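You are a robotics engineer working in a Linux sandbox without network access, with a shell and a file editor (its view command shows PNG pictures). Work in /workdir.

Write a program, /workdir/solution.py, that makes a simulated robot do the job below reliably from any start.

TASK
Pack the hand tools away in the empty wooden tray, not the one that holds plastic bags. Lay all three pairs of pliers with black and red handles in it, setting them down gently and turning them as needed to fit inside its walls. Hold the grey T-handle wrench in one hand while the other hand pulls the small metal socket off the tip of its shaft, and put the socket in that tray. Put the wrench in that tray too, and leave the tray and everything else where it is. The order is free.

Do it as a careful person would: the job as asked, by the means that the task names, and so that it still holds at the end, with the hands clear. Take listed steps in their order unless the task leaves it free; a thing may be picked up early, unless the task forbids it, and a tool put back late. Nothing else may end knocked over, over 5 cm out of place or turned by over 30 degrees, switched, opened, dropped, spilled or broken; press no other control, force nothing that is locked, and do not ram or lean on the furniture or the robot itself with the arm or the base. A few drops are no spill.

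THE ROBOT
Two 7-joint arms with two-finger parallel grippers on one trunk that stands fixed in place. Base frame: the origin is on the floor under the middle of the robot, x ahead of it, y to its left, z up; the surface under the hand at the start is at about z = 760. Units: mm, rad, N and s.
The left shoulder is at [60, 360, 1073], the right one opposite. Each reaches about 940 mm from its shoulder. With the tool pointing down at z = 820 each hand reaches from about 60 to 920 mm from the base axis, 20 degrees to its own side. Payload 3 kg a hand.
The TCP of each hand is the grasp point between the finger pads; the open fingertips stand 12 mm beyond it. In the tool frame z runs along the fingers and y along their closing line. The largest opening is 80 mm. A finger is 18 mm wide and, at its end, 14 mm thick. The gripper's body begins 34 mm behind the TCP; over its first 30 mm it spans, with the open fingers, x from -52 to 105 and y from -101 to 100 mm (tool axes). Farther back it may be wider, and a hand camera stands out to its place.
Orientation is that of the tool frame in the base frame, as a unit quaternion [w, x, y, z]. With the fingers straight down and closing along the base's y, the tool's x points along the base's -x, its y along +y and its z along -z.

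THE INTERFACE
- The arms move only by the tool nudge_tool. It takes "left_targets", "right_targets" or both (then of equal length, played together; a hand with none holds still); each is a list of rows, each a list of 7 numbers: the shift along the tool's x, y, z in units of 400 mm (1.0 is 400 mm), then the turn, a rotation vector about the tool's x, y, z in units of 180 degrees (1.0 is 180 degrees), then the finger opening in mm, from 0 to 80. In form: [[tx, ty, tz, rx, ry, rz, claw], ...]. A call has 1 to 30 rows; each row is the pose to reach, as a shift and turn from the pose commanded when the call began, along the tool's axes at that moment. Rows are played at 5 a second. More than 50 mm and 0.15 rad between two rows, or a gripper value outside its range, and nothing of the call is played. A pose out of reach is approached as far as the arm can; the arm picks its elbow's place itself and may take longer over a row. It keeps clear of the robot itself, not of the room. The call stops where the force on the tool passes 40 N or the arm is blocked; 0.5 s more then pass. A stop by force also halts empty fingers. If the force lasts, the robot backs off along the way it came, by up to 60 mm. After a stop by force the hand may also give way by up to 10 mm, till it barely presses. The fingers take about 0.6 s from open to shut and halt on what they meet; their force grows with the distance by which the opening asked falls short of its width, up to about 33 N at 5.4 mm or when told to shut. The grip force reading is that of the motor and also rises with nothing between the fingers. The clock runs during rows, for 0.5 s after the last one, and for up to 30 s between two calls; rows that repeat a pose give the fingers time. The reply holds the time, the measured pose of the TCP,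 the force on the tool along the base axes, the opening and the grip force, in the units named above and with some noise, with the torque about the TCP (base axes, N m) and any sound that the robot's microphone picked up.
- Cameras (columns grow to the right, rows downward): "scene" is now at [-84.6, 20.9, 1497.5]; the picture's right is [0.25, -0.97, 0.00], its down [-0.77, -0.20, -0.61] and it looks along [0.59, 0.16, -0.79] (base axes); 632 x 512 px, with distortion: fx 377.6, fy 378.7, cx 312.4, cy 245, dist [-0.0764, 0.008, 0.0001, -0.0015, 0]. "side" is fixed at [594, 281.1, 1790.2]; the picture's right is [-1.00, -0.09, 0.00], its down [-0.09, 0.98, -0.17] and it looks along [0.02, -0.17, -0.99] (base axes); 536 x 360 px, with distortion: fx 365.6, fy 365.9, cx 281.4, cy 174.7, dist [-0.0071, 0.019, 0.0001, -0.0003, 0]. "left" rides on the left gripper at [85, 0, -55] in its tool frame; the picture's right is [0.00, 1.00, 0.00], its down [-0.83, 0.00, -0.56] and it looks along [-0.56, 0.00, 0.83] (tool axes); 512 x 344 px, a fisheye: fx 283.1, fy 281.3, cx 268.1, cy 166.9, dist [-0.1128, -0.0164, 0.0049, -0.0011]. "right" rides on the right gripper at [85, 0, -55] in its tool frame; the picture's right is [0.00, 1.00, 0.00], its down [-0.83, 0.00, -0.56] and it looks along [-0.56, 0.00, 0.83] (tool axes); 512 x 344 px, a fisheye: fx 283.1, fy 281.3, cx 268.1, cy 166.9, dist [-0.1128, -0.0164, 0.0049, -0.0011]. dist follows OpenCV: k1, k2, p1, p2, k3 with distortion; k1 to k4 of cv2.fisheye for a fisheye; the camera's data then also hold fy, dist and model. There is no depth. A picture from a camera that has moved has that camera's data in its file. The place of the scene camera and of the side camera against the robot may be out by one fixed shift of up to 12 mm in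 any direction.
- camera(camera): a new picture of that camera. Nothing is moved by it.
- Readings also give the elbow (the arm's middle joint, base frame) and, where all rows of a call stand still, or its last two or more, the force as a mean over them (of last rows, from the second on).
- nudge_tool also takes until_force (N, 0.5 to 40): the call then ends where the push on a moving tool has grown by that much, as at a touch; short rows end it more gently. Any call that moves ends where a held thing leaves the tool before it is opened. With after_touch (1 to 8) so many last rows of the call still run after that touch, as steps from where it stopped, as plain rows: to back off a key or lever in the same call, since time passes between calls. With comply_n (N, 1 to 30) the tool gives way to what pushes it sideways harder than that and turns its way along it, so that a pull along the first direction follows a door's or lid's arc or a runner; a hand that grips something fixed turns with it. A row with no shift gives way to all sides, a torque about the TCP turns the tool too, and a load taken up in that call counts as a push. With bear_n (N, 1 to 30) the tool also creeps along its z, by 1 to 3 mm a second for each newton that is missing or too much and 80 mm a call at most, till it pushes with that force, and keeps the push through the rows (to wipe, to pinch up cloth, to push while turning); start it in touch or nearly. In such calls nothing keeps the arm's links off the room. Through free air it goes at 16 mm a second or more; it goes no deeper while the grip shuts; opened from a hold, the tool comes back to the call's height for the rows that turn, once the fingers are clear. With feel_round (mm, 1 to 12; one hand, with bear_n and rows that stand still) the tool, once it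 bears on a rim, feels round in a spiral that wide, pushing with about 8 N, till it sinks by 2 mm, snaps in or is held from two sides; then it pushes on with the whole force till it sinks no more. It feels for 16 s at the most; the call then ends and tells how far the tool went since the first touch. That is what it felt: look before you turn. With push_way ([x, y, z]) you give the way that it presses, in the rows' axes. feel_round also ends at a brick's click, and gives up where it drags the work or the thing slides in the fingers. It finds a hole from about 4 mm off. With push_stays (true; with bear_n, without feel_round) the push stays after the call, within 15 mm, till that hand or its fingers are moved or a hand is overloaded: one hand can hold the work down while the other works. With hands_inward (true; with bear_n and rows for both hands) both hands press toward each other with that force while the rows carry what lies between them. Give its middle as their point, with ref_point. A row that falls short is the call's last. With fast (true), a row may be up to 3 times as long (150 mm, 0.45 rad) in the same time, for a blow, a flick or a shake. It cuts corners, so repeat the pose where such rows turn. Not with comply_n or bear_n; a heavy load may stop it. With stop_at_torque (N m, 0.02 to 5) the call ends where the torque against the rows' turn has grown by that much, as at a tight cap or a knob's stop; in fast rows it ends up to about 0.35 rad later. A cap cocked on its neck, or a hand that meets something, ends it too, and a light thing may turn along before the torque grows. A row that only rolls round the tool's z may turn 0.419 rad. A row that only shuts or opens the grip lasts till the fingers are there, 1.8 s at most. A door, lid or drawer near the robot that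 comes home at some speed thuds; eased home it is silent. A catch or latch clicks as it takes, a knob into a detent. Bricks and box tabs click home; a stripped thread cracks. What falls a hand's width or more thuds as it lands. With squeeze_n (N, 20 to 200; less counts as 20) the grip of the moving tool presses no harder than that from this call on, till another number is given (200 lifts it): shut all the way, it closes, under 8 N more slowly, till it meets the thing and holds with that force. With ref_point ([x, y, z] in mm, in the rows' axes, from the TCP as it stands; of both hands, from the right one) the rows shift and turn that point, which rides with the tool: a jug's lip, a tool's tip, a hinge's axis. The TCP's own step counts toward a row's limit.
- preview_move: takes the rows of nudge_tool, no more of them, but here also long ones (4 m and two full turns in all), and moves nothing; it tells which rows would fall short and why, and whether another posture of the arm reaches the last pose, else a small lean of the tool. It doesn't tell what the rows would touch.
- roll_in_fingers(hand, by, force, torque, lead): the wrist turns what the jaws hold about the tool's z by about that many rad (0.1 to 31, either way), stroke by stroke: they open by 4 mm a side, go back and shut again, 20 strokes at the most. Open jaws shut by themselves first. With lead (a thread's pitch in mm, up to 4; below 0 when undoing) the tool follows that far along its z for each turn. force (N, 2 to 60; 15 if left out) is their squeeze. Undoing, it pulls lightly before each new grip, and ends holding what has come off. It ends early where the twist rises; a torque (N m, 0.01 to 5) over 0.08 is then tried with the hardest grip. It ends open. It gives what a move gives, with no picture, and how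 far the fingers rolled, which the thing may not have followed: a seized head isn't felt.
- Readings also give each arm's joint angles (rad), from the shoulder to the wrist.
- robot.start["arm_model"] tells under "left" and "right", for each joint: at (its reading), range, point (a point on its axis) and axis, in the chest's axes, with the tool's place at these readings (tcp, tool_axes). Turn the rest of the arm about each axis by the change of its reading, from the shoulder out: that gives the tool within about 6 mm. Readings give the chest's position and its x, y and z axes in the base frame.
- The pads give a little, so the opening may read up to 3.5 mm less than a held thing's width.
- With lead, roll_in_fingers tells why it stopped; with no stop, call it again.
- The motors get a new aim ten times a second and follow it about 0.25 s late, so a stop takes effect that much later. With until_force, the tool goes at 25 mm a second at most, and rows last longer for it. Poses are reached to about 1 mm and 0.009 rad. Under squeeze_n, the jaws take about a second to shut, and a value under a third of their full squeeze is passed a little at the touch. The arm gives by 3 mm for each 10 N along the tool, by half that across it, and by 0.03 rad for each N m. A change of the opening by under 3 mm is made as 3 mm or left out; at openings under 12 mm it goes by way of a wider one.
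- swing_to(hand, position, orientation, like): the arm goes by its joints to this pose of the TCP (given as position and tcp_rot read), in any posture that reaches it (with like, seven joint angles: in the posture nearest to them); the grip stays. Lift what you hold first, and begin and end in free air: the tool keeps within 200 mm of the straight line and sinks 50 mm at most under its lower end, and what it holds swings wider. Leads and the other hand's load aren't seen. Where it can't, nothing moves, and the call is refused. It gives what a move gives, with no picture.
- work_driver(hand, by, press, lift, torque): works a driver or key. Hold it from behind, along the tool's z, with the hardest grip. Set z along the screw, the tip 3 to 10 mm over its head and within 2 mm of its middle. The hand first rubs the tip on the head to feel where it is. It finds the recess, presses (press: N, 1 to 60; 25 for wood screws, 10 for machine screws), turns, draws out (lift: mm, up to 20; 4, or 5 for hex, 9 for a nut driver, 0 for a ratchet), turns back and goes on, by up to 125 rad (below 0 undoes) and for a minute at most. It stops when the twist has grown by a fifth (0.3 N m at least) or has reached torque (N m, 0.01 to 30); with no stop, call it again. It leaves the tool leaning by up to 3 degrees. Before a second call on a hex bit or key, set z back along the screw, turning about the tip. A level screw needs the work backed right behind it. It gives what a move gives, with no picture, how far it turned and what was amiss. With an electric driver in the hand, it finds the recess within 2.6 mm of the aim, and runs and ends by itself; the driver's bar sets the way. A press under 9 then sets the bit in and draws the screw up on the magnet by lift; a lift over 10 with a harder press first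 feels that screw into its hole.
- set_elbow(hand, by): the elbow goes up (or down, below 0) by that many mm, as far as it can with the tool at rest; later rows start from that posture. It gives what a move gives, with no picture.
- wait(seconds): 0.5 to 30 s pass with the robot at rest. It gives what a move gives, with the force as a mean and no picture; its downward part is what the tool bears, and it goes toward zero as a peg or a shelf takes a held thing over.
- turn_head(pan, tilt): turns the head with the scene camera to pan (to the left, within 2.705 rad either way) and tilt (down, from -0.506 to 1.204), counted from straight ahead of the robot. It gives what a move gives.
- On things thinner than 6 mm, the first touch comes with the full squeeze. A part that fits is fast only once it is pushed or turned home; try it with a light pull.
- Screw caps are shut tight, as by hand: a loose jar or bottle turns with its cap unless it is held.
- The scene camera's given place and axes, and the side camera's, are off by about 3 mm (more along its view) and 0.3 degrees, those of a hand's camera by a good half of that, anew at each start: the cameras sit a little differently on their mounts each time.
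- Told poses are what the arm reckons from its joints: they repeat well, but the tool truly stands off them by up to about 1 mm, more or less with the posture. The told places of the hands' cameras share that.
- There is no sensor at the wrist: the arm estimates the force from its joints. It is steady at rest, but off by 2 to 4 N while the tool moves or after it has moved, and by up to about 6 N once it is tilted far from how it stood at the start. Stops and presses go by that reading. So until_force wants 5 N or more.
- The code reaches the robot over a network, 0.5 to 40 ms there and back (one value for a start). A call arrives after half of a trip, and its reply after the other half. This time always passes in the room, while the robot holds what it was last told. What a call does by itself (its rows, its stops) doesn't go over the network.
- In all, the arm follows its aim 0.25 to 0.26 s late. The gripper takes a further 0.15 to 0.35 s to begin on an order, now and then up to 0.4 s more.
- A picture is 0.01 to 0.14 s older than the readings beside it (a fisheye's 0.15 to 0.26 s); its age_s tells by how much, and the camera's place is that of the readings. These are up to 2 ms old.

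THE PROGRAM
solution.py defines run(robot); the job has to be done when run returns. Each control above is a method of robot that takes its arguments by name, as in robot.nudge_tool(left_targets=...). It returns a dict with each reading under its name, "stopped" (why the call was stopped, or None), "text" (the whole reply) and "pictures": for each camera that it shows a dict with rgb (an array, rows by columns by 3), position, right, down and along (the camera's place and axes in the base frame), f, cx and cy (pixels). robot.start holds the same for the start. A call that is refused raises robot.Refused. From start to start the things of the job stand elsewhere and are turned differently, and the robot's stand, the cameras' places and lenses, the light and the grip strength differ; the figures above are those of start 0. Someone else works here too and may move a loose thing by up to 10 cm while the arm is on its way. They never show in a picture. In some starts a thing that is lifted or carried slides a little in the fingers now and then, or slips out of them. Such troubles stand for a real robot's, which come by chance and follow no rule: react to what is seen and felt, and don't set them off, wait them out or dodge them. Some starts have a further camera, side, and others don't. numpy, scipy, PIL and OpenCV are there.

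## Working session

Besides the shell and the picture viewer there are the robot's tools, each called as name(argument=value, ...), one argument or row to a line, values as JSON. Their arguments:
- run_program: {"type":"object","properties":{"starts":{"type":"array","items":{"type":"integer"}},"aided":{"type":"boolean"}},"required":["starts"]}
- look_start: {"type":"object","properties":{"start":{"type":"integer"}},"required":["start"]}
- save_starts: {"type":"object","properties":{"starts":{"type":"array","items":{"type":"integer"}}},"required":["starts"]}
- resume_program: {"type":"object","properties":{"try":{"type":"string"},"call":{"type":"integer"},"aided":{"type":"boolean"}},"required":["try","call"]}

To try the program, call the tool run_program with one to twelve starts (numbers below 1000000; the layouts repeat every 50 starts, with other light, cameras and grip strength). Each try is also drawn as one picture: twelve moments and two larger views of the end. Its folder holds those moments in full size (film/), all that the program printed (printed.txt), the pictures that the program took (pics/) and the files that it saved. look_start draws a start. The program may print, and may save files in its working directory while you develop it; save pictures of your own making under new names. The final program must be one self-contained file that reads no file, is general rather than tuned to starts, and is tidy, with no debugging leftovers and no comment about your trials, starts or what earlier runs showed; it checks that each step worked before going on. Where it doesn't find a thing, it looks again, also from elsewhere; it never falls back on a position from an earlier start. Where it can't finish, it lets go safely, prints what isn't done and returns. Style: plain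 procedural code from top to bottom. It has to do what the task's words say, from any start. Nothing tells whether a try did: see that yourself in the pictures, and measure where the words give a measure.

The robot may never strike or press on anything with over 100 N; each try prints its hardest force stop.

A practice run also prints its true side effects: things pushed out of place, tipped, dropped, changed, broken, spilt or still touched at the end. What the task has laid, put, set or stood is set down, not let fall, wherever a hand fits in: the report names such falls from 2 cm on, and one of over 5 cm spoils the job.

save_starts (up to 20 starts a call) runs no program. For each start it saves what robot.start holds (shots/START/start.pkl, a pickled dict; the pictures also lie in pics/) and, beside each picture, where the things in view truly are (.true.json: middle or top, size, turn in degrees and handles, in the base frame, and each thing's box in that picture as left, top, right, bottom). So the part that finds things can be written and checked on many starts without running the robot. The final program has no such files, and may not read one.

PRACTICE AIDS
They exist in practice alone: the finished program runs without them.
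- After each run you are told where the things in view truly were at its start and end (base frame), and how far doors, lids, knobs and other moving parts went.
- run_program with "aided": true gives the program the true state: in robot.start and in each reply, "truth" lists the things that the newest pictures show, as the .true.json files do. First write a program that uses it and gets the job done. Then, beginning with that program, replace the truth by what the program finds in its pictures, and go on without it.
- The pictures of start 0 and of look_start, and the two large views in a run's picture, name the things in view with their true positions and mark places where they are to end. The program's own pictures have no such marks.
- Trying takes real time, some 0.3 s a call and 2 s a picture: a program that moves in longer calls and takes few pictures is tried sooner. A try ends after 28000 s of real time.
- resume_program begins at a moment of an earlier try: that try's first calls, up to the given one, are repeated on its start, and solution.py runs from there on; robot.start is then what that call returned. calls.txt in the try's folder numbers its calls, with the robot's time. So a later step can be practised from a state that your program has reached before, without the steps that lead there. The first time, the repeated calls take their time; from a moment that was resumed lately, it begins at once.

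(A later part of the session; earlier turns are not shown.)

```bash
cd /workdir; sed -n 420,680p dev/b_act.py; cat dev/c_dev.py dev/d_inject.py dev/build.sh dev/lg.sh
```

```text
    job["avoided"] |= np.linalg.norm(GRID - point[:2], axis=2) < 25


def plan_table(job, hand, load, yaws):
    """The pose of an upright tool that has a load over bare cloth in the reach of both hands."""
    points = GRID[::5, ::5].reshape(-1, 2)
    away = points - tool_pose(job, other_hand(hand))[:2]
    usable = (lean_needed("left", points) == 0) & (lean_needed("right", points) == 0) & (points[:, 0] > 450)
    usable &= (np.linalg.norm(away, axis=1) > 240) & (away[:, 1] * SIDE[hand] > 140)
    poses = spread_out(hand, points[usable], yaws)
    room = room_round(obstacles(job), job["clutter"] | job["avoided"] | (wall_room(job["tray"], GRID) > -WALL - 12))
    gaps = room.take(cells_of(placed(load[:, :3], 0, poses))) - load[:, 3]
    here = tool_pose(job, hand)
    score = np.minimum(gaps.min(1), 22) + 0.2 * np.minimum(gaps, 22).mean(1)
    score -= 0.03 * np.linalg.norm(poses[:, :2] - here[:2], axis=1) + 1.5 * np.abs(wrap(poses[:, 3] - here[3]))
    pose = poses[np.argmax(score)]
    return tool_at(hand, pose, pose[3])


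# ---------------------------------------------------------------- handling

def grasp(job, hand, name, pose, grip):
    """Checks from just above that the thing is still there and shuts the fingers on it; True if they hold it."""
    tool = grip_tool(hand, pose, grip)
    opening = min(opening_for(name, pose, tool), 80)
    if not travel(job, hand, at_height(tool, tool[2] + 60), opening):
        return False
    seen, score = refine(name, pose, [look(job, hand)], 0.7, fixed=(2, 4, 5), least=0.4)
    if score < GOOD_MATCH or np.linalg.norm(seen[:2] - pose[:2]) > 8:
        return False
    tool = grip_tool(hand, seen, grip)
    if not move(job, hand, at_height(tool, tool[2] + 56), 10) or feel_down(job, hand, tool) > 5:
        return False
    set_fingers(job, hand, 0)
    if not 6 < finger_gap(job, hand) < opening - 7:
        set_fingers(job, hand, opening)
        return False
    name = SOCKET if name == TIP else name
    job["known"].pop(name, None)
    job["laid"].discard(name)
    job["held"][hand] = {"name": name, "opening": min(finger_gap(job, hand) + 13, 80),
                         "stand": SHAPES[name]["rest"] + grip[3]}
    note_held(job, hand, seen)
    return True


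def release(job, hand):
    held = job["held"][hand]
    job["known"][held["name"]] = held_pose(job, hand)
    job["held"][hand] = None
    set_fingers(job, hand, held["opening"])
    go_up(job, hand)


def set_down(job, hand, tool, ground, highest=np.inf):
    """Lowers the held thing till it touches and lets go, unless it is stopped too high; True if it let go."""
    left_over = feel_down(job, hand, at_height(tool, ground + job["held"][hand]["stand"] - 3))
    if job["held"][hand] is None or left_over > highest:
        return False
    release(job, hand)
    return True


def put_straight_down(job, hand):
    tool = tool_pose(job, hand)
    if job["held"][hand]:
        set_down(job, hand, tool, ground_under(job["tray"], tool))


def lift(job, hand):
    """Raises what a hand has grasped; puts it back if it is not seen to hang as meant. True if it is held."""
    go_up(job, hand)
    if job["held"][hand] and not check_in_hand(job, hand, look(job, hand)):
        put_straight_down(job, hand)
    return job["held"][hand] is not None


def lay_on_table(job, hand):
    for highest in (14, 14, np.inf):
        if job["held"][hand]:
            tool = plan_table(job, hand, load_of(job, job["held"][hand]["name"]), np.radians(np.arange(0, 360, 15)))
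            travel(job, hand, at_height(tool, CARRY))
        if job["held"][hand] and not set_down(job, hand, tool_pose(job, hand), TABLE, highest):
            avoid_place(job, tool)


def lay_in_tray(job):
    """Lays what the left hand holds in the tray, or on the table if that cannot be done now."""
    name, tray_measured = job["held"]["left"]["name"], False
    for _ in range(6):
        tool = plan_tray(job, name) if job["held"]["left"] else None
        if tool is None:
            break
        if not (travel(job, "left", at_height(tool, CARRY)) and job["held"]["left"]):
            continue
        view = look(job, "left")
        check_in_hand(job, "left", view)
        if not (tray_measured or tray_still_there(job, [hide(view, name, held_pose(job, "left"), 3)])):
            tray_measured = locate_tray(job)
        elif wall_margin(job["tray"], load_of(job, name), [*tool[:4], 0, 0, 0])[0] > 1:
            if set_down(job, "left", tool, FLOOR, 22):
                job["laid"].add(name)
                return
    lay_on_table(job, "left")


def fetch(job, hand, name):
    """Picks up a thing that was just located; True if the hand holds it.

    Where only the other hand has a good grip, that one moves the thing into reach instead.
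    """
    misses = job["misses"].get(name, 0)
    variety = 1.5 * max(misses - 1, 0)
    score, grip = best_grip(job, hand, name, variety)
    other_score, other_grip = best_grip(job, other_hand(hand), name, variety)
    more_lean = lean_needed(hand, job["known"][name]) - lean_needed(other_hand(hand), job["known"][name])
    taker = hand
    if other_grip and (score < other_score - 6 or more_lean > (0.02 if misses > 1 else 0.09)):
        taker, grip = other_hand(hand), other_grip
    if grip is None:
        return False
    park(job, other_hand(taker))
    if not (grasp(job, taker, name, job["known"][name], grip) and lift(job, taker)):
        job["misses"][name] = misses + 1
        return False
    if taker != hand:
        lay_on_table(job, taker)
    return taker == hand


def pack(job, name):
    """Works on a loose thing till it is seen lying in the tray."""
    for _ in range(8):
        if not locate(job, "left", name):
            return
        if in_tray(job, name) and (name in job["laid"] or best_grip(job, "left", name)[0] < -10):
            return
        if fetch(job, "left", name):
            lay_in_tray(job)


def socket_on_shaft(wrench, views):
    """The socket's pose on a wrench that is held up, or None."""
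    seats = [socket_seat(wrench + [0, 0, 0, 0, pitch, 0, 0]) for pitch in (0, -0.07, -0.14, 0.07)]
    pose, _ = max((refine(TIP, seat, views, 1.3) for seat in seats), key=lambda fit: fit[1])
    return pose if match(SOCKET, pose, views)[0] > 1.2 * GOOD_MATCH else None


def draw_socket(job):
    """Pulls the socket off the wrench that the right hand holds up; later tries grip it behind its shoulder."""
    for height, along in ((100, -4), (85, -4), (115, 17), (100, 17)):
        if job["held"]["right"] is None:
            break
        wrench = held_pose(job, "right")
        views = look_twice(job, "left", socket_seat(wrench)[:3] - 15 * heading(wrench[3]), height, wrench[3])
        if job["held"]["right"] is None or np.linalg.norm(views[0]["eye"] - views[1]["eye"]) < 25:
            break
        pose = socket_on_shaft(wrench, views)
        if pose is None and SOCKET in job["known"]:
            job["socket_off"] = True
            return
        if pose is None or not grasp(job, "left", TIP, pose, (along, 0, 0, 3)):
            continue
        way = pose[:3] - wrench[:3]
        way = np.array([*way / np.linalg.norm(way), 0, 0, 0])
        start = tool_pose(job, "left")
        if move(job, "left", start + 42 * way, 3) and all(job["held"].values()):
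            job["socket_off"] = True
            move(job, "left", at_height(start + 100 * way, CARRY), 15)
            return
        if all(job["held"].values()):
            release(job, "left")
    put_straight_down(job, "left")


def pull_socket(job):
    """Holds the wrench in the right hand, pulls the socket with the left and lays the wrench down."""
    for _ in range(7):
        if job["socket_off"] or not locate(job, "right", WRENCH):
            return
        if not fetch(job, "right", WRENCH):
            continue
        shaft_to_the_left = np.radians([-97, -90, -83, -76]) - job["held"]["right"]["pose"][3]
        tool = plan_table(job, "right", load_of(job, WRENCH), shaft_to_the_left)
        if travel(job, "right", at_height(tool, CARRY)):
            draw_socket(job)
        if not job["socket_off"]:
            avoid_place(job, tool)
        park(job, "left")
        lay_on_table(job, "right")


def do_job(job):
    """Does the whole job; gives the names of the things that are not seen in the tray at the end."""
    loose = list(PLIERS) + [WRENCH]
    for x in (660, 820, 480):
        if job["tray"] is None or any(name not in job["known"] for name in loose):
            survey(job, [name for name in loose if name not in job["known"]], x)
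    if job["tray"] is None or not locate_tray(job):
        print("The empty tray was not found.")
        return TOOLS
    waiting = list(PLIERS)
    while waiting:
        waiting.sort(key=lambda name: ease_of_taking(job, name))
        pack(job, waiting.pop())
    pull_socket(job)
    if job["held"]["left"]:
        park(job, "right")
        lay_in_tray(job)
    if job["socket_off"]:
        pack(job, SOCKET)
    pack(job, WRENCH)
    missing = not_in_tray(job)
    for name in missing:
        if name != SOCKET or job["socket_off"]:
            pack(job, name)
    return not_in_tray(job) if missing else missing


def ease_of_taking(job, name):
    if name not in job["known"]:
        return -np.inf
    return max(best_grip(job, hand, name)[0] for hand in SIDE) + job["known"][name][2]


def not_in_tray(job):
    """Looks at the tray and gives the names of the things that are not seen lying in it."""
    locate_tray(job)
    point = np.array([*job["tray"][:2], TABLE])
    views = look_twice(job, "left", point, 200, from_shoulder("left", point)[1])
    found = find(job, {name: job["known"].get(name) for name in TOOLS}, views)
    job["known"].update({name: pose for name, (pose, _) in found.items()})
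    return [name for name in TOOLS if name not in found or not in_tray(job, name)]


def run(robot):
    job = {"robot": robot, "reading": robot.start, "opening": {"left": 80, "right": 80},
           "held": {"left": None, "right": None}, "known": {}, "laid": set(), "misses": {},
           "tray": None, "socket_off": False,
           "clutter": np.ones(GRID.shape[:2], bool), "avoided": np.zeros(GRID.shape[:2], bool)}
    try:
        missing = do_job(job)
    except robot.Refused as refusal:
        print("The robot refused a move:", refusal)
        missing = [name for name in TOOLS if name not in job["laid"]]
    for hand in SIDE:
        put_straight_down(job, hand)
        park(job, hand)
    if not job["socket_off"]:
        print("Not done: the socket is still on the wrench.")
    for name in missing:
        print(f"Not done: the {name} was not seen lying in the tray.")
    if job["socket_off"] and not missing:
        print("All tools are in the tray.")


# ======== practice harness (not part of the final program)
import pickle, time, traceback
exec_tl = None
DEV = {"pics": [], "truth": [], "job": None}
def dlog(*a):
    job = DEV["job"]
    print("%6.1f" % (job["reading"]["time_s"] if job else 0), *a, file=open("log.txt", "a"))
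def fmt(v):
    if isinstance(v, np.ndarray) and v.ndim == 1 and len(v) in (6, 7):
        return "[%.0f %.0f %.1f|%s]" % (*v[:3], " ".join("%.0f" % a for a in np.degrees(v[3:])))
    if isinstance(v, np.ndarray): return str(v.round(1)) if v.size < 8 else "arr"
    if isinstance(v, (float, np.floating)): return "%.2f" % v
    if isinstance(v, dict): return "" if "robot" in v else "view" if "maps" in v else "{" + ", ".join(f"{k[:5]}:{fmt(x)}" for k, x in v.items()) + "}"
    if isinstance(v, (list, tuple)): return "(" + " ".join(fmt(x) for x in v) + ")"
    return str(v)
def wrap_log(fname, before=False):
    f = globals()[fname]
    def g(*a, **k):
        if a and isinstance(a[0], dict) and "robot" in a[0]: DEV["job"] = a[0]
        if before: dlog(">", fname, *[fmt(x) for x in a])
        t = time.process_time(); r = f(*a, **k)
        dlog(" ", fname, *([] if before else [fmt(x) for x in a]), "->", fmt(r), *(["cpu %.1f" % (time.process_time() - t)] if fname.startswith("plan") else []))
        return r
    globals()[fname] = g
_nudge = nudge
def nudge(job, hand, rows, **o):
    DEV["job"] = job
    r = _nudge(job, hand, rows, **o); R = job["reading"]
    if R["stopped"] or not np.any(rows[-1]):
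        dlog("    nudge", hand, fmt(tool_pose(job, hand)), "F", R[hand + "_contact_force"], "gap", R[hand + "_finger_gap"], R[hand + "_gripper_force"], (R["stopped"] or "")[:90])
    return r
_move = move
def move(job, hand, goal, step=35.0, **o):
    r = _move(job, hand, goal, step, **o); R = job["reading"]
    if not r and not R["stopped"]: dlog("    SHORT", hand, fmt(np.array(goal)), fmt(tool_pose(job, hand)), R[hand + "_joint angles"])
    if step == 3: dlog("    pull", fmt(tool_pose(job, hand)), R["left_contact_force"], R["right_contact_force"], R["left_finger_gap"], R["right_finger_gap"])
    return r
def look(job, hand):
    r = job["robot"].camera(camera=hand)
    picture = r["pictures"][hand]
    DEV["truth"] = r.get("truth") or []
    DEV["pics"].append((hand, picture, DEV["truth"], {k: v for k, v in job["reading"].items() if k.startswith(hand) or k == "time_s"},
                        {k: v for k, v in job["known"].items()}, job["tray"], {h: (v["name"], held_pose(job, h)) for h, v in job["held"].items() if v}))
    view = make_view(picture, *tool_frame(job, hand), finger_gap(job, hand)); view["id"] = len(DEV["pics"]) - 1
    return view
_find_things = find_things
def find_things(expected, views, tray, *a):
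    r = _find_things(expected, views, tray, *a)
    truth = sum([DEV["pics"][v["id"]][2] for v in views], [])
    dlog("  find", [v["id"] for v in views], "missing", [n for n in expected if n not in r], *["\n           %-6s %.2f %s err %s" % (n[:6], s, fmt(p), err(p, tpose(truth, n))) for n, (p, s) in r.items()])
    return r
_refine = refine
def refine(name, pose, views, size=1.0, fixed=(), least=0.7):
    r = _refine(name, pose, views, size, fixed, least)
    if (len(views) == 1 and name != TRAY) or (name == TIP and abs(pose[4] - held_pose(DEV["job"], "right")[4]) < 0.01):
        dlog("    fit", name[:6], [v["id"] for v in views], "%.2f" % r[1], fmt(np.array(pose)), "->", fmt(r[0]), "err", err(r[0], tpose(DEV["truth"], name)))
    return r
def wrap_tray(fname):
    f = globals()[fname]
    def g(*a):
        r = f(*a); views = a[-1]; truth = sum([DEV["pics"][v["id"]][2] for v in views], [])
        dlog("  tray", [v["id"] for v in views], "NONE" if r is None else (fmt(r), "%.2f" % match(TRAY, r, views, least=.4)[0], err(r, tpose(truth, TRAY))))
        return r
    globals()[fname] = g
wrap_tray("find_empty_tray"); wrap_tray("find_tray_near")
for _n in ("pack", "pull_socket", "grasp", "lay_in_tray", "lay_on_table", "not_in_tray", "draw_socket", "survey"): wrap_log(_n, True)
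for _n in ("plan_tray", "feel_down", "tray_still_there"): wrap_log(_n)
_plan_table = plan_table
def plan_table(job, hand, load, yaws):
    r = _plan_table(job, hand, load, yaws)
    room = room_round(obstacles(job), job["clutter"] | (wall_room(job["tray"], GRID) > -WALL - 12))
    gap = (room.take(cells_of(placed(load[:, :3], 0, [*r[:4], 0, 0, 0]))) - load[:, 3]).min()
    dlog("  plan_table", hand, fmt(r), "gap %.0f" % gap)
    return r
_run = run
def run(robot):
    try:
        _run(robot)
    except Exception:
        dlog(traceback.format_exc()); print(traceback.format_exc()[-600:])
    pickle.dump(DEV["pics"], open("pics.pkl", "wb"))
    if DEV["job"] and DEV["job"]["clutter"] is not None: cv2.imwrite("clutter.png", DEV["job"]["clutter"][::-1].astype("u1") * 255)

# ======== practice only: lose things on purpose to exercise the recovery
INJ = {"done": set(), "rng": None}
_move2 = move
def drop(job, side):
    held = job["held"][side]; INJ["done"].add((held["name"], side))
    dlog("> DROP", side, held["name"], fmt(tool_pose(job, side)))
    job["robot"].nudge_tool(**{side + "_targets": [[0, 0, 0, 0, 0, 0, held["opening"] + 6]] * 2})
    job["reading"] = job["robot"].nudge_tool(**{side + "_targets": [[0, 0, 0, 0, 0, 0, 0]] * 3})
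def move(job, hand, goal, step=35.0, **o):
    if INJ["rng"] is None: INJ["rng"] = np.random.default_rng(int(abs(sum(job["robot"].start["right_position"])) * 10) + SEED)
    rng, held = INJ["rng"], job["held"][hand]
    here = tool_pose(job, hand); far = np.linalg.norm(np.array(goal[:2]) - here[:2]) > 60
    if held and (held["name"], hand) not in INJ["done"] and goal[2] > CARRY - 6 and len(INJ["done"]) < 4:
        p = {SOCKET: 0.5, WRENCH: 0.3 if hand == "right" else 0.6}.get(held["name"], 0.25) * (1 if far else 0.3)
        if rng.random() < p:
            mid = np.array(goal, float); f = min(rng.uniform(0.2, 1.4), 1); mid[:3] = here[:3] + f * (mid[:3] - here[:3])
            _move2(job, hand, mid, step, **o)
            if job["held"][hand]: drop(job, hand); nudge(job, hand, [np.zeros(6)])
            return False
    right = job["held"]["right"]
    if hand == "left" and right and right["name"] == WRENCH and not job["socket_off"] and (WRENCH, "right") not in INJ["done"] and rng.random() < 0.04:
        drop(job, "right")
    return _move2(job, hand, goal, step, **o)
cd /workdir
if [ "$1" = final ]; then cat dev/a_see.py dev/b_act.py > solution.py
else (cat dev/a_see.py dev/b_act.py; echo; sed '/^def draw/,$d' dev/tl.py; cat dev/c_dev.py) > solution.py; fi
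python -c "import solution" && wc -l solution.py; rm -rf __pycache__
# lg.sh run from to : compact log
awk -v a=$2 -v b=$3 '{ if ($1+0>0) t=$1+0; if (t>=a && t<=b) print }' runs/$1/log.txt | grep -v -e '-> None' | sed -e 's/  */ /g' -e 's/stopped in row//' -e 's/the force on the tool changed by as much.*/touch/' -e 's/ pliers//g' | cut -c1-170
```

```bash
cd /workdir; cat dev/a_see.py
```

```text
"""Packs three pairs of pliers, a T-handle wrench and its socket into the empty tray.

The tools and the tray are found by fitting their outlines to the hand cameras'
pictures. The left hand lays everything in the tray. The right hand holds the
wrench while the left pulls the socket, and passes on what the left cannot reach.
Lengths are in mm, angles in rad.
"""
import cv2
import numpy as np
from scipy.spatial.transform import Rotation

TABLE = 760.0
FLOOR = TABLE + 4
RIM = TABLE + 50
CARRY = TABLE + 98
TRAY_IN = np.array([153.0, 75.5])
WALL = 7.0
SOCKET_SEAT = -160.0

LONG, FLAT, SMALL = "long-nose pliers", "flat-nose pliers", "small pliers"
WRENCH, SOCKET, TIP, TRAY = "wrench", "socket", "socket on its shaft", "tray"
PLIERS = (LONG, FLAT, SMALL)
TOOLS = PLIERS + (SOCKET, WRENCH)
RED, GREY, RING, STEEL, OLIVE, LIGHT = range(6)
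GOOD_MATCH = 0.3

SIDE = {"left": 1, "right": -1}
REACH = 794.0
REACH_PER_LEAN = 195.0
MAX_LEAN = 0.14
WRIST_RANGE = 2.45

CELL = 2.0
GRID = np.stack(np.meshgrid(np.arange(250, 1200, CELL), np.arange(-500, 700, CELL)), -1).astype("f4")
RNG = np.random.default_rng(1)


# ---------------------------------------------------------------- shapes
# A thing's pose is [x, y, z, yaw, pitch, roll, hinge opening]. Its shape has
#   probes: points on its edges (centre, edge direction, radius, colour, hinge side, weight),
#   balls:  its volume (centre, radius, hinge side),
#   marks:  patches of colour that give it away (centre, hinge side),
#   grips:  where to take it (x, y, turn of the hand, rise of the TCP, preference).

def edge(x, y, outward, radius, colour, side=0, weight=1.0, z=0.0):
    return [x, y, z, -np.sin(outward), np.cos(outward), 0, radius, colour, side, weight]


def rod(x, y, along, radius, colour, side=0, weight=1.0):
    return [edge(x, y, along + s * np.pi / 2, radius, colour, side, weight) for s in (1, -1)]


def shape(probes, balls=(), marks=(), grips=(), rest=0.0):
    return {"probes": np.array(probes, "f4"), "balls": np.array(balls, "f4"),
            "marks": np.array(marks, "f4"), "grips": grips, "rest": rest}


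def pliers_shape(handle, collar, cap, jaw):
    """Pliers with the pivot at the origin and the jaws along x."""
    xs, ys = np.array(handle, float).T
    probes, balls, marks = [], [[0, 0, 0, 7.4, 0]], []
    for s in (1, -1):
        def on_handle(x):
            y, behind = np.interp([x, x - 2], xs, ys)
            return x, s * y, np.arctan2(s * (behind - y), -2)

        for x in np.linspace(collar[0] - 5, cap[1] + 5, 4):
            probes += rod(*on_handle(x), 5.9, GREY, s)
        probes += rod(*on_handle(-15), 4.2, GREY, s)
        for span, radius in ((collar, 6.6), (cap, 5.8)):
            probes += rod(*on_handle(np.mean(span)), radius, RED, s, 1.5)
            marks.append([*on_handle(np.mean(span))[:2], 0, s])
        for end, turn in ((collar[0], 0), (collar[1], np.pi), (cap[1], np.pi)):
            x, y, along = on_handle(end)
            probes.append(edge(x, y, along + turn, 0, RED, s, 1.5, z=4.5))
        probes.append(edge(*on_handle(cap[0] + 4.5), 4.5, RED, s, 1.5))
        probes.append(edge(0, 0, s * np.pi / 2, 8.5, GREY))
        probes += [edge(x, 0, -s * np.pi / 2, 7.5 - 0.122 * x, GREY, s) for x in (0.5 * jaw + 5, jaw - 3)]
        probes.append(edge(jaw - 2, -s * 1.5, 0, 2, GREY, s, 0.5))
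        balls += [[*on_handle(x)[:2], 0, 6.5, s] for x in np.arange(cap[0] + 6, -18, 6.0)]
        balls += [[*on_handle(-12)[:2], 0, 4, s]]
        balls += [[x, -s * 2, 0, 5.5 - 0.1 * x, s] for x in np.arange(jaw - 3, 6, -6.0)]
    grips = [(2, 0, 0, 7.5, 0), (2, 0, 0.3, 7.5, -3), (2, 0, -0.3, 7.5, -3), (0.7 * cap[0], 0, 0, 7.5, -3)]
    return shape(probes, balls, marks, grips, 7.4)


def wrench_shape():
    """The wrench with its neck at the origin and its shaft along -x."""
    probes = rod(-6, 0, 0, 11.3, GREY) + rod(8, 0, 0, 11.3, GREY)
    for y in (-38, -28, -19, 19, 28, 38):
        probes += rod(28.5, y, np.pi / 2, 14.5 - 0.0021 * y * y, GREY)
    probes += [edge(28.5, y, 0, 14.5, GREY) for y in (-7, 7)]
    probes += [edge(28.5, s * 39, s * np.pi / 2, 8, GREY) for s in (1, -1)]
    probes += [edge(0, y, outward, 3.5, RING, 0, 1.5, z)
               for y, z in ((-6, 9.5), (0, 11), (6, 9.5)) for outward in (0, np.pi)]
    for x in np.linspace(-25, -128, 8):
        probes += rod(x, 0, 0, 3.8, STEEL, 0, 0.7)
    balls = [[28.5, y, 0, 14 - 0.0021 * y * y, 0] for y in np.linspace(-39, 39, 11)]
    balls += [[x, 0, 0, 11.3, 0] for x in (-3, 4, 11)]
    balls += [[x, 0, 0, 4, 0] for x in np.linspace(-138, -16, 16)]
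    grips = [(-1, 0, 0, 1.5, 0), (-26, 0, 0, 3, -6), (28.5, 24, np.pi / 2, 1.5, -8), (28.5, -24, np.pi / 2, 1.5, -8)]
    return shape(probes, balls, [(0, 0, 10, 0)], grips, 13.7)


def socket_shape(on_shaft):
    """The socket with its middle at the origin and its narrow end along x."""
    colour = STEEL if on_shaft else OLIVE
    probes = [edge(-19, 0, np.pi, 4, colour, 0, 3)]
    for x, radius in ((-17, 8), (-10, 8), (-3, 8), (4, 8), (15, 6.5)):
        probes += rod(x, 0, 0, radius, colour)
    if on_shaft:
        for x in np.linspace(28, 90, 5):
            probes += rod(x, 0, 0, 3.8, colour)
    else:
        probes.append(edge(18, 0, 0, 4, colour, 0, 3))
    balls = [[x, 0, 0, 8.3, 0] for x in (-15, -5, 5, 15)]
    return shape(probes, balls, grips=[(-4, 0, 0, 6.5, 0), (0, 0, np.pi / 2, 6.5, -6)], rest=8.3)


def tray_shape():
    """The tray's rim with its long side along x."""
    a, b = TRAY_IN + WALL / 2
    probes, balls = [], []
    for s in (1, -1):
        for x in np.linspace(-a + 8, a - 8, 16):
            probes += rod(x, s * b, 0, WALL / 2, LIGHT)
        for y in np.linspace(-b + 8, b - 8, 10):
            probes += rod(s * a, y, np.pi / 2, WALL / 2, LIGHT)
        for z in np.linspace(-WALL / 2, FLOOR - RIM + WALL / 2, 8):
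            balls += [[x, s * b, z, WALL / 2, 0] for x in np.linspace(-a, a, 64)]
            balls += [[s * a, y, z, WALL / 2, 0] for y in np.linspace(-b, b, 32)]
    return shape(probes, balls)


SHAPES = {
    LONG: pliers_shape([(-75, 25.2), (-63, 24.8), (-55, 23.8), (-45, 20.8), (-25, 12.3), (0, -1)],
                       collar=(-29.5, -20.5), cap=(-73, -63), jaw=41.5),
    FLAT: pliers_shape([(-96, 17.6), (-74, 17.4), (-50, 15), (-25.5, 11.8), (0, -1)],
                       collar=(-32, -19.5), cap=(-94, -81), jaw=33),
    SMALL: pliers_shape([(-62, 12), (-39, 12), (-22.5, 11), (0, -1)],
                        collar=(-25.5, -19.5), cap=(-60, -52.5), jaw=12),
    WRENCH: wrench_shape(), SOCKET: socket_shape(False), TIP: socket_shape(True), TRAY: tray_shape()}


def wrap(angle):
    return (angle + np.pi) % (2 * np.pi) - np.pi


def heading(yaw):
    return np.array([np.cos(yaw), np.sin(yaw), 0.0])


def placed(points, side, poses, shift=True):
    """Points of a shape in the base frame, for each of several poses."""
    poses = np.atleast_2d(poses).astype("f4")
    x, y, z = np.asarray(points, "f4").T
    turn = -0.5 * poses[:, 6:7] * side
    c, s = np.cos(turn), np.sin(turn)
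    x, y = c * x - s * y, s * x + c * y
    (cy, cp, cr), (sy, sp, sr) = np.cos(poses.T[3:6, :, None]), np.sin(poses.T[3:6, :, None])
    y, z = cr * y - sr * z, sr * y + cr * z
    x, z = cp * x + sp * z, cp * z - sp * x
    turned = np.stack([cy * x - sy * y, sy * x + cy * y, z], -1)
    return turned + poses[:, None, :3] if shift else turned


def balls_of(name, pose):
    """Rows of x, y, z, radius."""
    balls = SHAPES[name]["balls"]
    return np.c_[placed(balls[:, :3], balls[:, 4], pose)[0], balls[:, 3]]


def middle_of(name, pose):
    balls = balls_of(name, pose)[:, :3]
    return (balls.min(0) + balls.max(0)) / 2


def bottom_of(name, pose):
    balls = balls_of(name, pose)
    return (balls[:, 2] - balls[:, 3]).min()


def wall_room(tray, points):
    """How far points lie inside the tray's walls."""
    local = (np.asarray(points)[..., :2] - tray[:2]) @ np.array([heading(tray[3]), heading(tray[3] + np.pi / 2)]).T[:2]
    return (TRAY_IN - np.abs(local)).min(-1)


def ground_under(tray, point):
    return FLOOR if tray is not None and wall_room(tray, point) > 0 else TABLE


def cells_of(points):
    """Flat indices of the grid's cells under points."""
    col, row = np.moveaxis(np.round((points[..., :2] - GRID[0, 0]) / CELL).astype(int), -1, 0)
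    return np.ravel_multi_index((row, col), GRID.shape[:2], mode="clip")


# ---------------------------------------------------------------- pictures

def project(view, points):
    q = (np.asarray(points, "f4") - view["eye"]) @ view["axes"]
    x, y, z = q[..., 0], q[..., 1], q[..., 2]
    k = view["dist"]
    r = np.sqrt(x * x + y * y) + 1e-6
    t = np.minimum(np.arctan2(r, z), 1.3)
    t2 = t * t
    scale = t * (1 + t2 * (k[0] + t2 * (k[1] + t2 * (k[2] + t2 * k[3])))) / r
    return view["f"] * x * scale + view["cx"], view["fy"] * y * scale + view["cy"]


def back_project(view, pixels, z):
    matrix = np.array([[view["f"], 0, view["cx"]], [0, view["fy"], view["cy"]], [0, 0, 1]])
    flat = cv2.fisheye.undistortPoints(np.array(pixels, float).reshape(-1, 1, 2), matrix, np.array(view["dist"]))[:, 0]
    rays = np.c_[flat, np.ones(len(flat))] @ view["axes"].T
    return view["eye"] + rays * ((z - view["eye"][2]) / np.minimum(rays[:, 2:], -0.05))


def sample(image, u, v):
    return cv2.remap(image, np.atleast_2d(u), np.atleast_2d(v), cv2.INTER_LINEAR)


def colour_map(view, colour):
    return np.split(view["maps"], 6)[colour]


def make_view(picture, tcp, rot, gap):
    """Colour maps of a hand camera's picture, relative to the cloth, with the gripper masked out."""
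    view = {key: float(picture[key]) for key in ("f", "fy", "cx", "cy")}
    view["dist"] = [float(k) for k in picture["dist"]]
    view["eye"] = np.array(picture["position"], "f4")
    view["axes"] = np.array([picture["right"], picture["down"], picture["along"]], "f4").T
    rgb = cv2.GaussianBlur(picture["rgb"].astype("f4"), (0, 0), 0.7)
    rows, cols = np.indices(rgb.shape[:2])
    clear = (np.hypot(cols - view["cx"], rows - view["cy"]) < 0.9 * view["f"]).astype("f4")
    parts = [[(x, y + dy, z) for x, z in ((25, -34), (-25, -34), (25, -70)) for dy in (0, 26)]
             for y in range(-104, 104, 26)]
    for s in (1, -1):
        for ends in (((13, -1, 15), (-7, -1, 15)), ((-7, 3, 15), (-40, 7, 30))):
            parts.append([(x, s * (gap / 2 + y), z) for x in (-11, 11) for z, *faces in ends for y in faces])
    for part in parts:
        pixels = np.stack(project(view, tcp + np.array(part) @ rot.T), -1)
        cv2.fillConvexPoly(clear, cv2.convexHull(pixels.astype("i4")), 0)
    log = np.log(rgb + 8)
    light, a, b = log.mean(2), log[..., 0] - log[..., 1], log[..., 1] - log[..., 2]
    cloth = (clear > 0) & (a > 0.03) & (b > 0.03) & (a < 0.35) & (b < 0.35)
    cloth = cloth if cloth.sum() > 500 else clear > 0
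    a, b = a - np.median(a[cloth]), b - np.median(b[cloth])
    red = np.clip(np.minimum((a - 0.07) / 0.25, (a + b + 0.08) / 0.15), 0, 1)
    grey = np.clip(np.minimum(-(a + b) / 0.24, (0.05 - a) / 0.12), 0, 1)
    smooth = cv2.GaussianBlur(np.dstack([a, b]), (0, 0), 1.2)
    pale = -np.clip(smooth.sum(2), -0.2, 0.1)
    steel = pale / 0.15 - light / 0.9
    olive = pale / 0.3 - light / 0.9 + np.clip(cv2.GaussianBlur(b - a, (0, 0), 2), -0.1, 0.1) / 0.06
    view["maps"] = np.vstack([red, grey, a / 0.2, steel, olive, light / 0.25]).astype("f4")
    view["bare"] = (np.hypot(smooth[..., 0], 0.8 * smooth[..., 1]) < 0.07).astype("f4")
    view["clear"] = clear
    return view


def from_above(view, image, z):
    """An image laid out on the grid at a height, and where the view covers the grid."""
    u, v = project(view, np.dstack([GRID, np.full(GRID.shape[:2], z, "f4")]))
    return sample(image, u, v), sample(view["clear"], u, v) > 0.99


def hide(view, name, pose, margin=-1.0):
    """A copy of the view in which a thing that is accounted for no longer counts."""
    balls = balls_of(name, pose)
    sizes = view["f"] * (balls[:, 3] + margin) / np.linalg.norm(balls[:, :3] - view["eye"], axis=1)
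    clear = view["clear"].copy()
    for u, v, size in zip(*project(view, balls[:, :3]), sizes):
        cv2.circle(clear, (int(u), int(v)), int(size + 0.5), 0, -1)
    return dict(view, clear=clear)


def only_ground(view, cells):
    """A copy of the view in which only the marked cells of the table count."""
    rows, cols = np.nonzero(view["clear"])
    points = back_project(view, np.c_[cols, rows], TABLE + 5)
    clear = np.zeros_like(view["clear"])
    clear[rows, cols] = cells.take(cells_of(points)) & seen_steeply(view, points)
    return dict(view, clear=clear)


def seen_steeply(view, points):
    away = points - view["eye"]
    return np.hypot(away[..., 0], away[..., 1]) < -1.4 * away[..., 2]


def share_in_view(name, pose, views):
    centres = balls_of(name, pose)[:, :3]
    return np.mean([sample(view["clear"], *project(view, centres)) * seen_steeply(view, centres) for view in views])


def match(name, poses, views, step=2.2, least=0.7):
    """How well the outline at each pose agrees with the views; 1 is perfect.

    An outline of which less than the share 'least' is in view loses in proportion.
    """
    probes = SHAPES[name]["probes"]
    radius, colour, side, weight = probes[:, 6:].T
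    centres = placed(probes[:, :3], side, poses)
    along = placed(probes[:, 3:6], side, poses, shift=False)
    inner = np.where(radius > 0, np.maximum(radius - step, 0), -min(step, 2.5))
    contrast, seen = 0, 0
    for view in views:
        outward = np.cross(along, view["eye"] - centres)
        outward /= np.sqrt((outward * outward).sum(-1, keepdims=True)) + 1e-6
        values, visible = [], weight
        for offset in (inner, radius + step):
            u, v = project(view, centres + outward * offset[:, None])
            visible = visible * (sample(view["clear"], u, v) > 0.99)
            values.append(sample(view["maps"], u, v + colour * len(view["clear"])))
        contrast = contrast + (np.clip(values[0] - values[1], -1, 1) * visible).sum(1)
        seen = seen + visible.sum(1)
    return contrast / np.maximum(seen, least * len(views) * weight.sum())


def refine(name, pose, views, size=1.0, fixed=(), least=0.7):
    """Climbs from a rough pose to the best match nearby; gives the pose and its score."""
    spread = size * np.array([3, 3, 3, 0.06, 0.05, 0.05, 0.08])
    spread[list(fixed) + [6] * (name not in PLIERS) + [5] * (name in (SOCKET, TIP))] = 0
    if name == TRAY:
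        spread *= [1, 1, 0, 0.3, 0, 0, 0]
    pose = np.array(pose, float)
    cloud = RNG.normal(size=(150, 7)) * spread
    for step in [3.0] * 4 + [1.8] * 10:
        poses = np.vstack([pose, pose + cloud])
        poses[:, 6] = np.clip(poses[:, 6], 0, 0.56)
        scores = match(name, poses, views, step, least) - 0.1 * np.abs(poses[:, 4:6]).sum(1)
        best = poses[np.argsort(-scores)[:20]]
        cloud = RNG.normal(size=(150, 20)) @ (best - pose) / 20 ** 0.5 + RNG.normal(size=(150, 7)) * spread * 0.06
        pose = best[:8].mean(0)
    return pose, float(match(name, pose, views, least=least)[0])


def spots(view, colour, size, z):
    """Points at a height where a colour stands out from its surroundings, the strongest first."""
    image = colour_map(view, colour)
    blob = cv2.GaussianBlur(image, (0, 0), size) - cv2.GaussianBlur(image, (0, 0), 3 * size)
    rows, cols = np.nonzero((blob == cv2.dilate(blob, np.ones((7, 7)))) & (view["clear"] > 0) & (blob > 0.12))
    if not len(rows):
        return np.zeros((0, 3))
    points = back_project(view, np.c_[cols, rows][np.argsort(-blob[rows, cols])], z)
    return points[seen_steeply(view, points)]


def distinct_best(poses, scores, count):
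    """The best poses, of which no two are nearly the same."""
    for _ in range(min(count, len(poses))):
        pose = poses[np.argmax(scores)]
        scores[(np.linalg.norm(poses[:, :2] - pose[:2], axis=1) < 12) & (np.cos(poses[:, 3] - pose[3]) > 0.96)] = -1
        yield pose


def guesses(name, views):
    """Rough poses, from trying each turn of the shape on each spot of red."""
    marks, found = SHAPES[name]["marks"], []
    turns = np.array([[0, 0, 0, yaw, 0, 0, opening] for yaw in np.radians(np.arange(0, 360, 8))
                      for opening in ((0, 0.25, 0.5) if name in PLIERS else (0,))])
    offsets = placed(marks[:, :3], marks[:, 3], turns).reshape(-1, 3)
    for view in views:
        points = spots(view, RING, 1.8, TABLE + SHAPES[name]["rest"] + marks[0, 2] + 5)[:30]
        if not len(points):
            continue
        poses = np.tile(np.repeat(turns, len(marks), 0), (len(points), 1))
        poses[:, :3] = (points[:, None] - offsets).reshape(-1, 3)
        for pose in distinct_best(poses, match(name, poses, [view], 3.5), 4):
            ray = view["eye"] - middle_of(name, pose)
            column = np.tile(pose, (24, 1))
            column[:, :3] += np.arange(-9, 63, 3)[:, None] * ray / ray[2]
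            by_height = match(name, column, views, 3.5)
            found.append((by_height.max(), column[np.argmax(by_height)]))
    return [pose for _, pose in sorted(found, key=lambda item: -item[0])[:4]]


def settle(name, pose, views, tray):
    """Puts a fitted thing exactly on the ground, or on one layer of tools, if it is close to that."""
    if name != WRENCH and np.abs(pose[4:6]).max() < 0.1:
        pose = pose * [1, 1, 1, 1, 0, 0, 1]
    height = bottom_of(name, pose) - ground_under(tray, pose)
    levels = [level for level in (0, 15) if abs(height - level) < 7.5]
    if not levels:
        return pose
    pose = pose + np.array([0, 0, levels[0] - height, 0, 0, 0, 0])
    return refine(name, pose, views, 0.5, fixed=(2, 4, 5))[0]


def find_socket(last, views, tray, open_ground):
    """The socket has little colour of its own, so it counts only where it lies on ground that was empty."""
    views = [only_ground(hide(view, TRAY, tray, 1), open_ground) for view in views]
    poses = np.array([[x, y, ground_under(tray, [x, y]) + SHAPES[SOCKET]["rest"], yaw, 0, 0, 0]
                      for view in views for x, y, _ in spots(view, OLIVE, 4.0, TABLE + 10)
                      for yaw in np.radians(np.arange(0, 360, 15))])
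    if not len(poses):
        return None
    starts = distinct_best(poses, match(SOCKET, poses, views, 3.5, 0.9), 6)
    fits = [refine(SOCKET, pose, views, fixed=(2, 4, 5), least=0.9) for pose in starts]
    if last is not None:
        fits = [(pose, score + 0.12 * (np.linalg.norm(pose[:2] - last[:2]) < 25)) for pose, score in fits]
    pose, score = max(fits, key=lambda fit: fit[1])
    return (pose, score) if score > 1.5 * GOOD_MATCH else None


def find_things(expected, views, tray, open_ground):
    """Fits things one by one, the plainest first, so that none is counted twice.

    'expected' gives each name its last known pose, or None. Returns the pose and score of those seen.
    """
    fits, found, plain = {}, {}, views
    for name, last in expected.items():
        if name != SOCKET:
            starts = guesses(name, views) + ([] if last is None else [last])
            fits[name] = [refine(name, pose, views) for pose in starts]
    while any(fits.values()):
        name, pose, score = max(((n, *fit) for n in fits for fit in fits[n]), key=lambda item: item[2])
        del fits[name]
        if score < GOOD_MATCH:
            break
        found[name] = settle(name, pose, views, tray), score
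        views = [hide(view, name, pose) for view in views]
        plain = [hide(view, name, pose, 1.5) for view in plain]
        for other in fits:
            fits[other] = [refine(other, p, views, 0.6) if abs(match(other, p, views)[0] - s) > 0.02 else (p, s)
                           for p, s in fits[other]]
    socket = find_socket(expected[SOCKET], plain, tray, open_ground) if SOCKET in expected else None
    return {**found, SOCKET: socket} if socket else found


def rims(views, plain_floor):
    """Rough poses of the tray, from laying its outline on the light ridges at the rim's height."""
    ridges, seen = 0, 0
    for view in views:
        light, covered = from_above(view, colour_map(view, LIGHT), RIM)
        ridge = cv2.morphologyEx(cv2.GaussianBlur(light, (0, 0), 0.8), cv2.MORPH_TOPHAT,
                                 cv2.getStructuringElement(cv2.MORPH_ELLIPSE, (9, 9)))
        ridges, seen = ridges + np.minimum(ridge, 0.5) * covered, seen + covered
    ridges = np.where(seen > 0, ridges / np.maximum(seen, 1) - 0.1, 0).astype("f4")
    corners = np.array([[1, 1, 0], [1, -1, 0], [-1, -1, 0], [-1, 1, 0]]) * [*(TRAY_IN + WALL / 2), 0]
    rough = []
    for yaw in np.radians(np.arange(0, 180, 2)):
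        outline = placed(corners, 0, [0, 0, 0, yaw, 0, 0, 0])[0, :, :2] / CELL
        rim = cv2.polylines(np.zeros((181, 181), "f4"), [np.round(outline + 90).astype("i4")], True, 1)
        floor = cv2.fillConvexPoly(np.zeros((181, 181), "f4"), np.round(outline * 0.85 + 90).astype("i4"), 1)
        pattern = rim / rim.sum() - plain_floor * floor / floor.sum()
        fit = cv2.filter2D(ridges, -1, pattern, borderType=cv2.BORDER_CONSTANT)
        cell = np.unravel_index(fit.argmax(), fit.shape)
        rough.append((fit[cell], [*GRID[cell], RIM, yaw, 0, 0, 0]))
    return [pose for _, pose in sorted(rough, key=lambda item: -item[0])[:6]]


def find_empty_tray(views):
    """The pose of a light rim round a plain wooden floor, or None."""
    fits = [refine(TRAY, pose, views, least=0.4) for pose in rims(views, True)]
    greys = [from_above(view, colour_map(view, GREY), FLOOR + 15) for view in views]
    for pose, score in sorted(fits, key=lambda fit: -fit[1]):
        inside = wall_room(pose, GRID) > 15
        floor = np.concatenate([grey[inside & covered] for grey, covered in greys])
        if score > GOOD_MATCH and floor.size and floor.mean() < 0.35:
            return pose
    return None


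def find_tray_near(last, views):
    """The pose of the tray at or near its last place, whatever lies in it, or None."""
    fits = [refine(TRAY, pose, views, least=0.8) for pose in [last] + rims(views, True) + rims(views, False)]
    fits = [(pose, score) for pose, score in fits
            if score > 1.4 * GOOD_MATCH and np.linalg.norm(pose[:2] - last[:2]) < 140]
    return max(fits, key=lambda fit: fit[1])[0] if fits else None
```

```bash
cd /workdir; sh dev/lg.sh 014_start14 45 100; cat runs/014_start14/printed.txt; ls runs/014_start14
```

```text
 48.4 nudge left [639 289 857.5|-61 -0 0] F [-0.6, 0.5, 0.4] gap 0.0 17.7 
 48.4 > lay_on_table left
 52.3 find [10, 11] missing [] 
 long-n 0.77 [629 271 771.4|292 0 0 0] err [1.4 -2.4 0.4] y-0 p0 r0 o0
 52.3 > grasp left long-nose [629 271 771.4|292 0 0 0] (2 0 0 7.50)
 56.5 fit long-n [12] 0.90 [629 271 771.4|292 0 0 0] -> [628 270 771.4|292 0 0 0] err [0.4 -2.7 0.4] y-0 p0 r0 o0
 63.2 feel_down left [629 268 778.9|292 0 -0] -> 0.40
 64.3 nudge left [630 268 779.3|-68 -0 -0] F [-1.3, -0.5, -0.3] gap 15.6 22.1 
 64.3 grasp -> True
 66.4 fit long-n [13] 0.93 [628 270 850.0|-68 -0 -0 0] -> [627 270 850.0|-69 -0 -0 0] err [-0.0 -3.0 -0.0] y-0 p-0 r-0 o0
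 66.4 > lay_in_tray 
 66.4 plan_tray long-nose -> [634 292 0.0|299 0 -0] cpu 2.3
 70.0 fit long-n [14] 0.95 [633 293 849.9|-62 0 0 0] -> [632 294 849.9|-62 -1 0 0] err [0.5 -2.2 -0.1] y0 p-1 r0 o0
 70.0 tray_still_there (view) -> True
 77.3 feel_down left [634 292 775.9|299 0 -0] -> 3.00
 78.4 nudge left [634 292 777.0|-61 -0 -0] F [-0.5, 0.6, 0.1] gap 28.9 0.2 
 84.4 find [15, 16] missing [] 
 long-n 0.78 [633 294 771.4|-61 0 0 0] err [0.6 -2.2 0.4] y-0 p0 r0 o0
 84.4 > pack flat-nose
 89.3 find [17, 18] missing [] 
 flat-n 0.89 [724 -72 767.4|-0 0 0 0] err [0.1 -1.5 0.4] y-0 p0 r0 o0 
 small 0.85 [679 -116 767.4|11 0 0 0] err [-0.0 -1.0 0.4] y-0 p0 r0 o0 
 wrench 0.80 [659 -11 773.0|11 -2 2 0] err [0.2 -2.3 -0.4] y1 p-2 r2 o0
 89.3 > grasp left flat-nose [724 -72 767.4|-0 0 0 0] (2 0 0 7.50)
 93.2 fit flat-n [19] 0.99 [724 -72 767.4|-0 0 0 0] -> [725 -73 767.4|-0 0 0 0] err [0.5 -2.0 0.4] y-0 p0 r0 o0
 99.8 feel_down left [727 -73 774.9|-0 0 -0] -> 0.30
The long-nose pliers slipped out of the left hand.
The wrench slipped out of the right hand.
The socket slipped out of the left hand.
The wrench slipped out of the left hand.
All tools are in the tray.
calls.txt
clutter.png
film
film.png
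log.txt
pics
pics.pkl
printed.txt
solution.py
```

```bash
cd /workdir; sh dev/lg.sh 014_start17 85 175; cat runs/014_start17/printed.txt
```

```text
 88.3 nudge left [814 311 856.9|-36 -0 -0] F [1.4, -1.8, 0.3] gap 0.0 33.7 
 88.3 > lay_on_table left
 91.8 find [17, 18] missing [] 
 long-n 0.90 [702 422 771.4|68 0 0 2] err [2.0 1.3 0.4] y-1 p0 r0 o2 
 flat-n 0.84 [814 317 771.4|328 0 0 0] err [0.9 -0.1 0.4] y-0 p0 r0 o-0
 91.8 > grasp left flat-nose [814 317 771.4|328 0 0 0] (2 0 -0.30 7.50)
 95.7 fit flat-n [19] 0.94 [814 317 771.4|328 0 0 0] -> [814 316 771.4|327 0 0 1] err [1.0 -0.6 0.4] y-1 p0 r0 o1
 100.3 nudge left [816 317 793.2|-50 0 -0] F [-0.2, 0.4, -0.6] gap 33.0 0.0  15 (left hand): touch
 101.6 nudge left [816 317 792.4|-50 0 -0] F [0.2, -0.1, -0.5] gap 33.0 0.1  3 (left hand): touch
 101.6 feel_down left [816 315 778.9|310 0 -0] -> 13.50
 101.6 grasp -> False
 107.2 find [20, 21] missing [] 
 long-n 0.89 [702 422 771.4|69 0 0 1] err [2.1 2.3 0.4] y-0 p0 r0 o0 
 flat-n 0.85 [814 317 771.4|327 0 0 0] err [0.7 -0.4 0.4] y-1 p0 r0 o0
 107.2 > grasp left flat-nose [814 317 771.4|327 0 0 0] (2 0 -0.30 7.50)
 111.5 fit flat-n [22] 0.94 [814 317 771.4|327 0 0 0] -> [813 316 771.4|327 0 0 1] err [0.5 -0.6 0.4] y-1 p0 r0 o0
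 115.8 nudge left [816 317 793.3|-50 -0 -0] F [-0.4, -0.9, -1.4] gap 33.0 0.1  14 (left hand): touch
 117.0 nudge left [816 316 793.2|-50 -0 -0] F [0.4, -0.1, 1.0] gap 33.0 0.0  3 (left hand): touch
 117.0 feel_down left [815 315 778.9|310 0 -0] -> 14.30
 117.0 grasp -> False
 122.7 find [23, 24] missing [] 
 long-n 0.89 [702 422 771.4|68 0 0 1] err [2.3 2.3 0.4] y-0 p0 r0 o1 
 flat-n 0.86 [814 317 771.4|327 0 0 0] err [0.6 0.6 0.4] y-1 p0 r0 o0
 122.7 > pack small
 128.1 find [25, 26] missing [] 
 small 0.87 [730 -65 767.4|11 0 0 0] err [1.0 -0.1 0.4] y-0 p0 r0 o0 
 wrench 0.77 [710 42 772.7|11 -3 -0 0] err [2.0 0.7 -0.7] y1 p-3 r-0 o0
 128.1 > grasp left small [730 -65 767.4|11 0 0 0] (2 0 0 7.50)
 131.9 fit small [27] 0.97 [730 -65 767.4|11 0 0 0] -> [730 -65 767.4|11 0 0 0] err [1.3 0.0 0.4] y-0 p0 r0 o0
 138.6 feel_down left [732 -65 774.9|11 0 -0] -> -0.00
 139.9 nudge left [733 -64 774.8|11 0 -0] F [0.3, 0.9, 0.0] gap 15.4 48.6 
 139.9 grasp -> True
 141.4 nudge left [733 -64 835.5|11 0 -0] F [-0.1, 2.0, -2.3] gap 0.0 36.2  6 (left hand): the held thing left the tool; the commanded pose is now the 
 146.2 find [28, 29] missing [] 
 small 0.86 [745 -63 767.4|11 0 0 0] err [1.2 0.3 0.4] y-0 p0 r0 o0 
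 wrench 0.76 [710 42 773.1|11 -2 -0 0] err [1.6 0.4 -0.4] y1 p-2 r-0 o0
 146.2 > grasp left small [745 -63 767.4|11 0 0 0] (2 0 0 7.50)
 150.0 fit small [30] 0.99 [745 -63 767.4|11 0 0 0] -> [746 -63 767.4|11 0 0 0] err [1.8 0.1 0.4] y-0 p0 r0 o0
 156.7 feel_down left [748 -62 774.9|11 3 -2] -> 0.40
 158.0 nudge left [748 -63 775.3|11 3 -2] F [0.9, -0.3, -0.6] gap 15.4 48.9 
 158.0 grasp -> True
 160.1 fit small [31] 0.85 [746 -62 849.9|11 0 -0 0] -> [749 -62 849.9|9 -5 -0 0] err [4.6 0.7 -0.1] y-1 p-5 r-0 o0
 160.1 > lay_in_tray 
 160.1 plan_tray small -> [738 416 0.0|188 0 0] cpu 1.4
 163.4 nudge left [746 54 858.7|-34 3 -2] F [-0.1, 0.7, 0.6] gap 0.0 37.5  7 (left hand): the held thing left the tool; the commanded pose is now the 
 163.4 > lay_on_table left
 165.9 find [32, 33] missing ['flat-nose'] 
 small 0.77 [718 16 767.4|43 0 0 0] err [1.4 -0.8 0.4] y-1 p0 r0 o0 
 wrench 0.72 [710 42 772.6|12 -3 1 0] err [0.6 0.9 -0.9] y2 p-3 r1 o0
 165.9 > grasp left small [718 16 767.4|43 0 0 0] (-42.00 0 0 7.50)
 170.7 fit small [34] 0.91 [718 16 767.4|43 0 0 0] -> [719 17 767.4|44 0 0 0] err [2.1 0.2 0.4] y0 p0 r0 o0
The flat-nose pliers slipped out of the left hand.
The small pliers slipped out of the left hand.
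The small pliers slipped out of the left hand.
The wrench slipped out of the right hand.
The socket slipped out of the left hand.
The socket slipped out of the left hand.
The wrench slipped out of the left hand.
All tools are in the tray.
```

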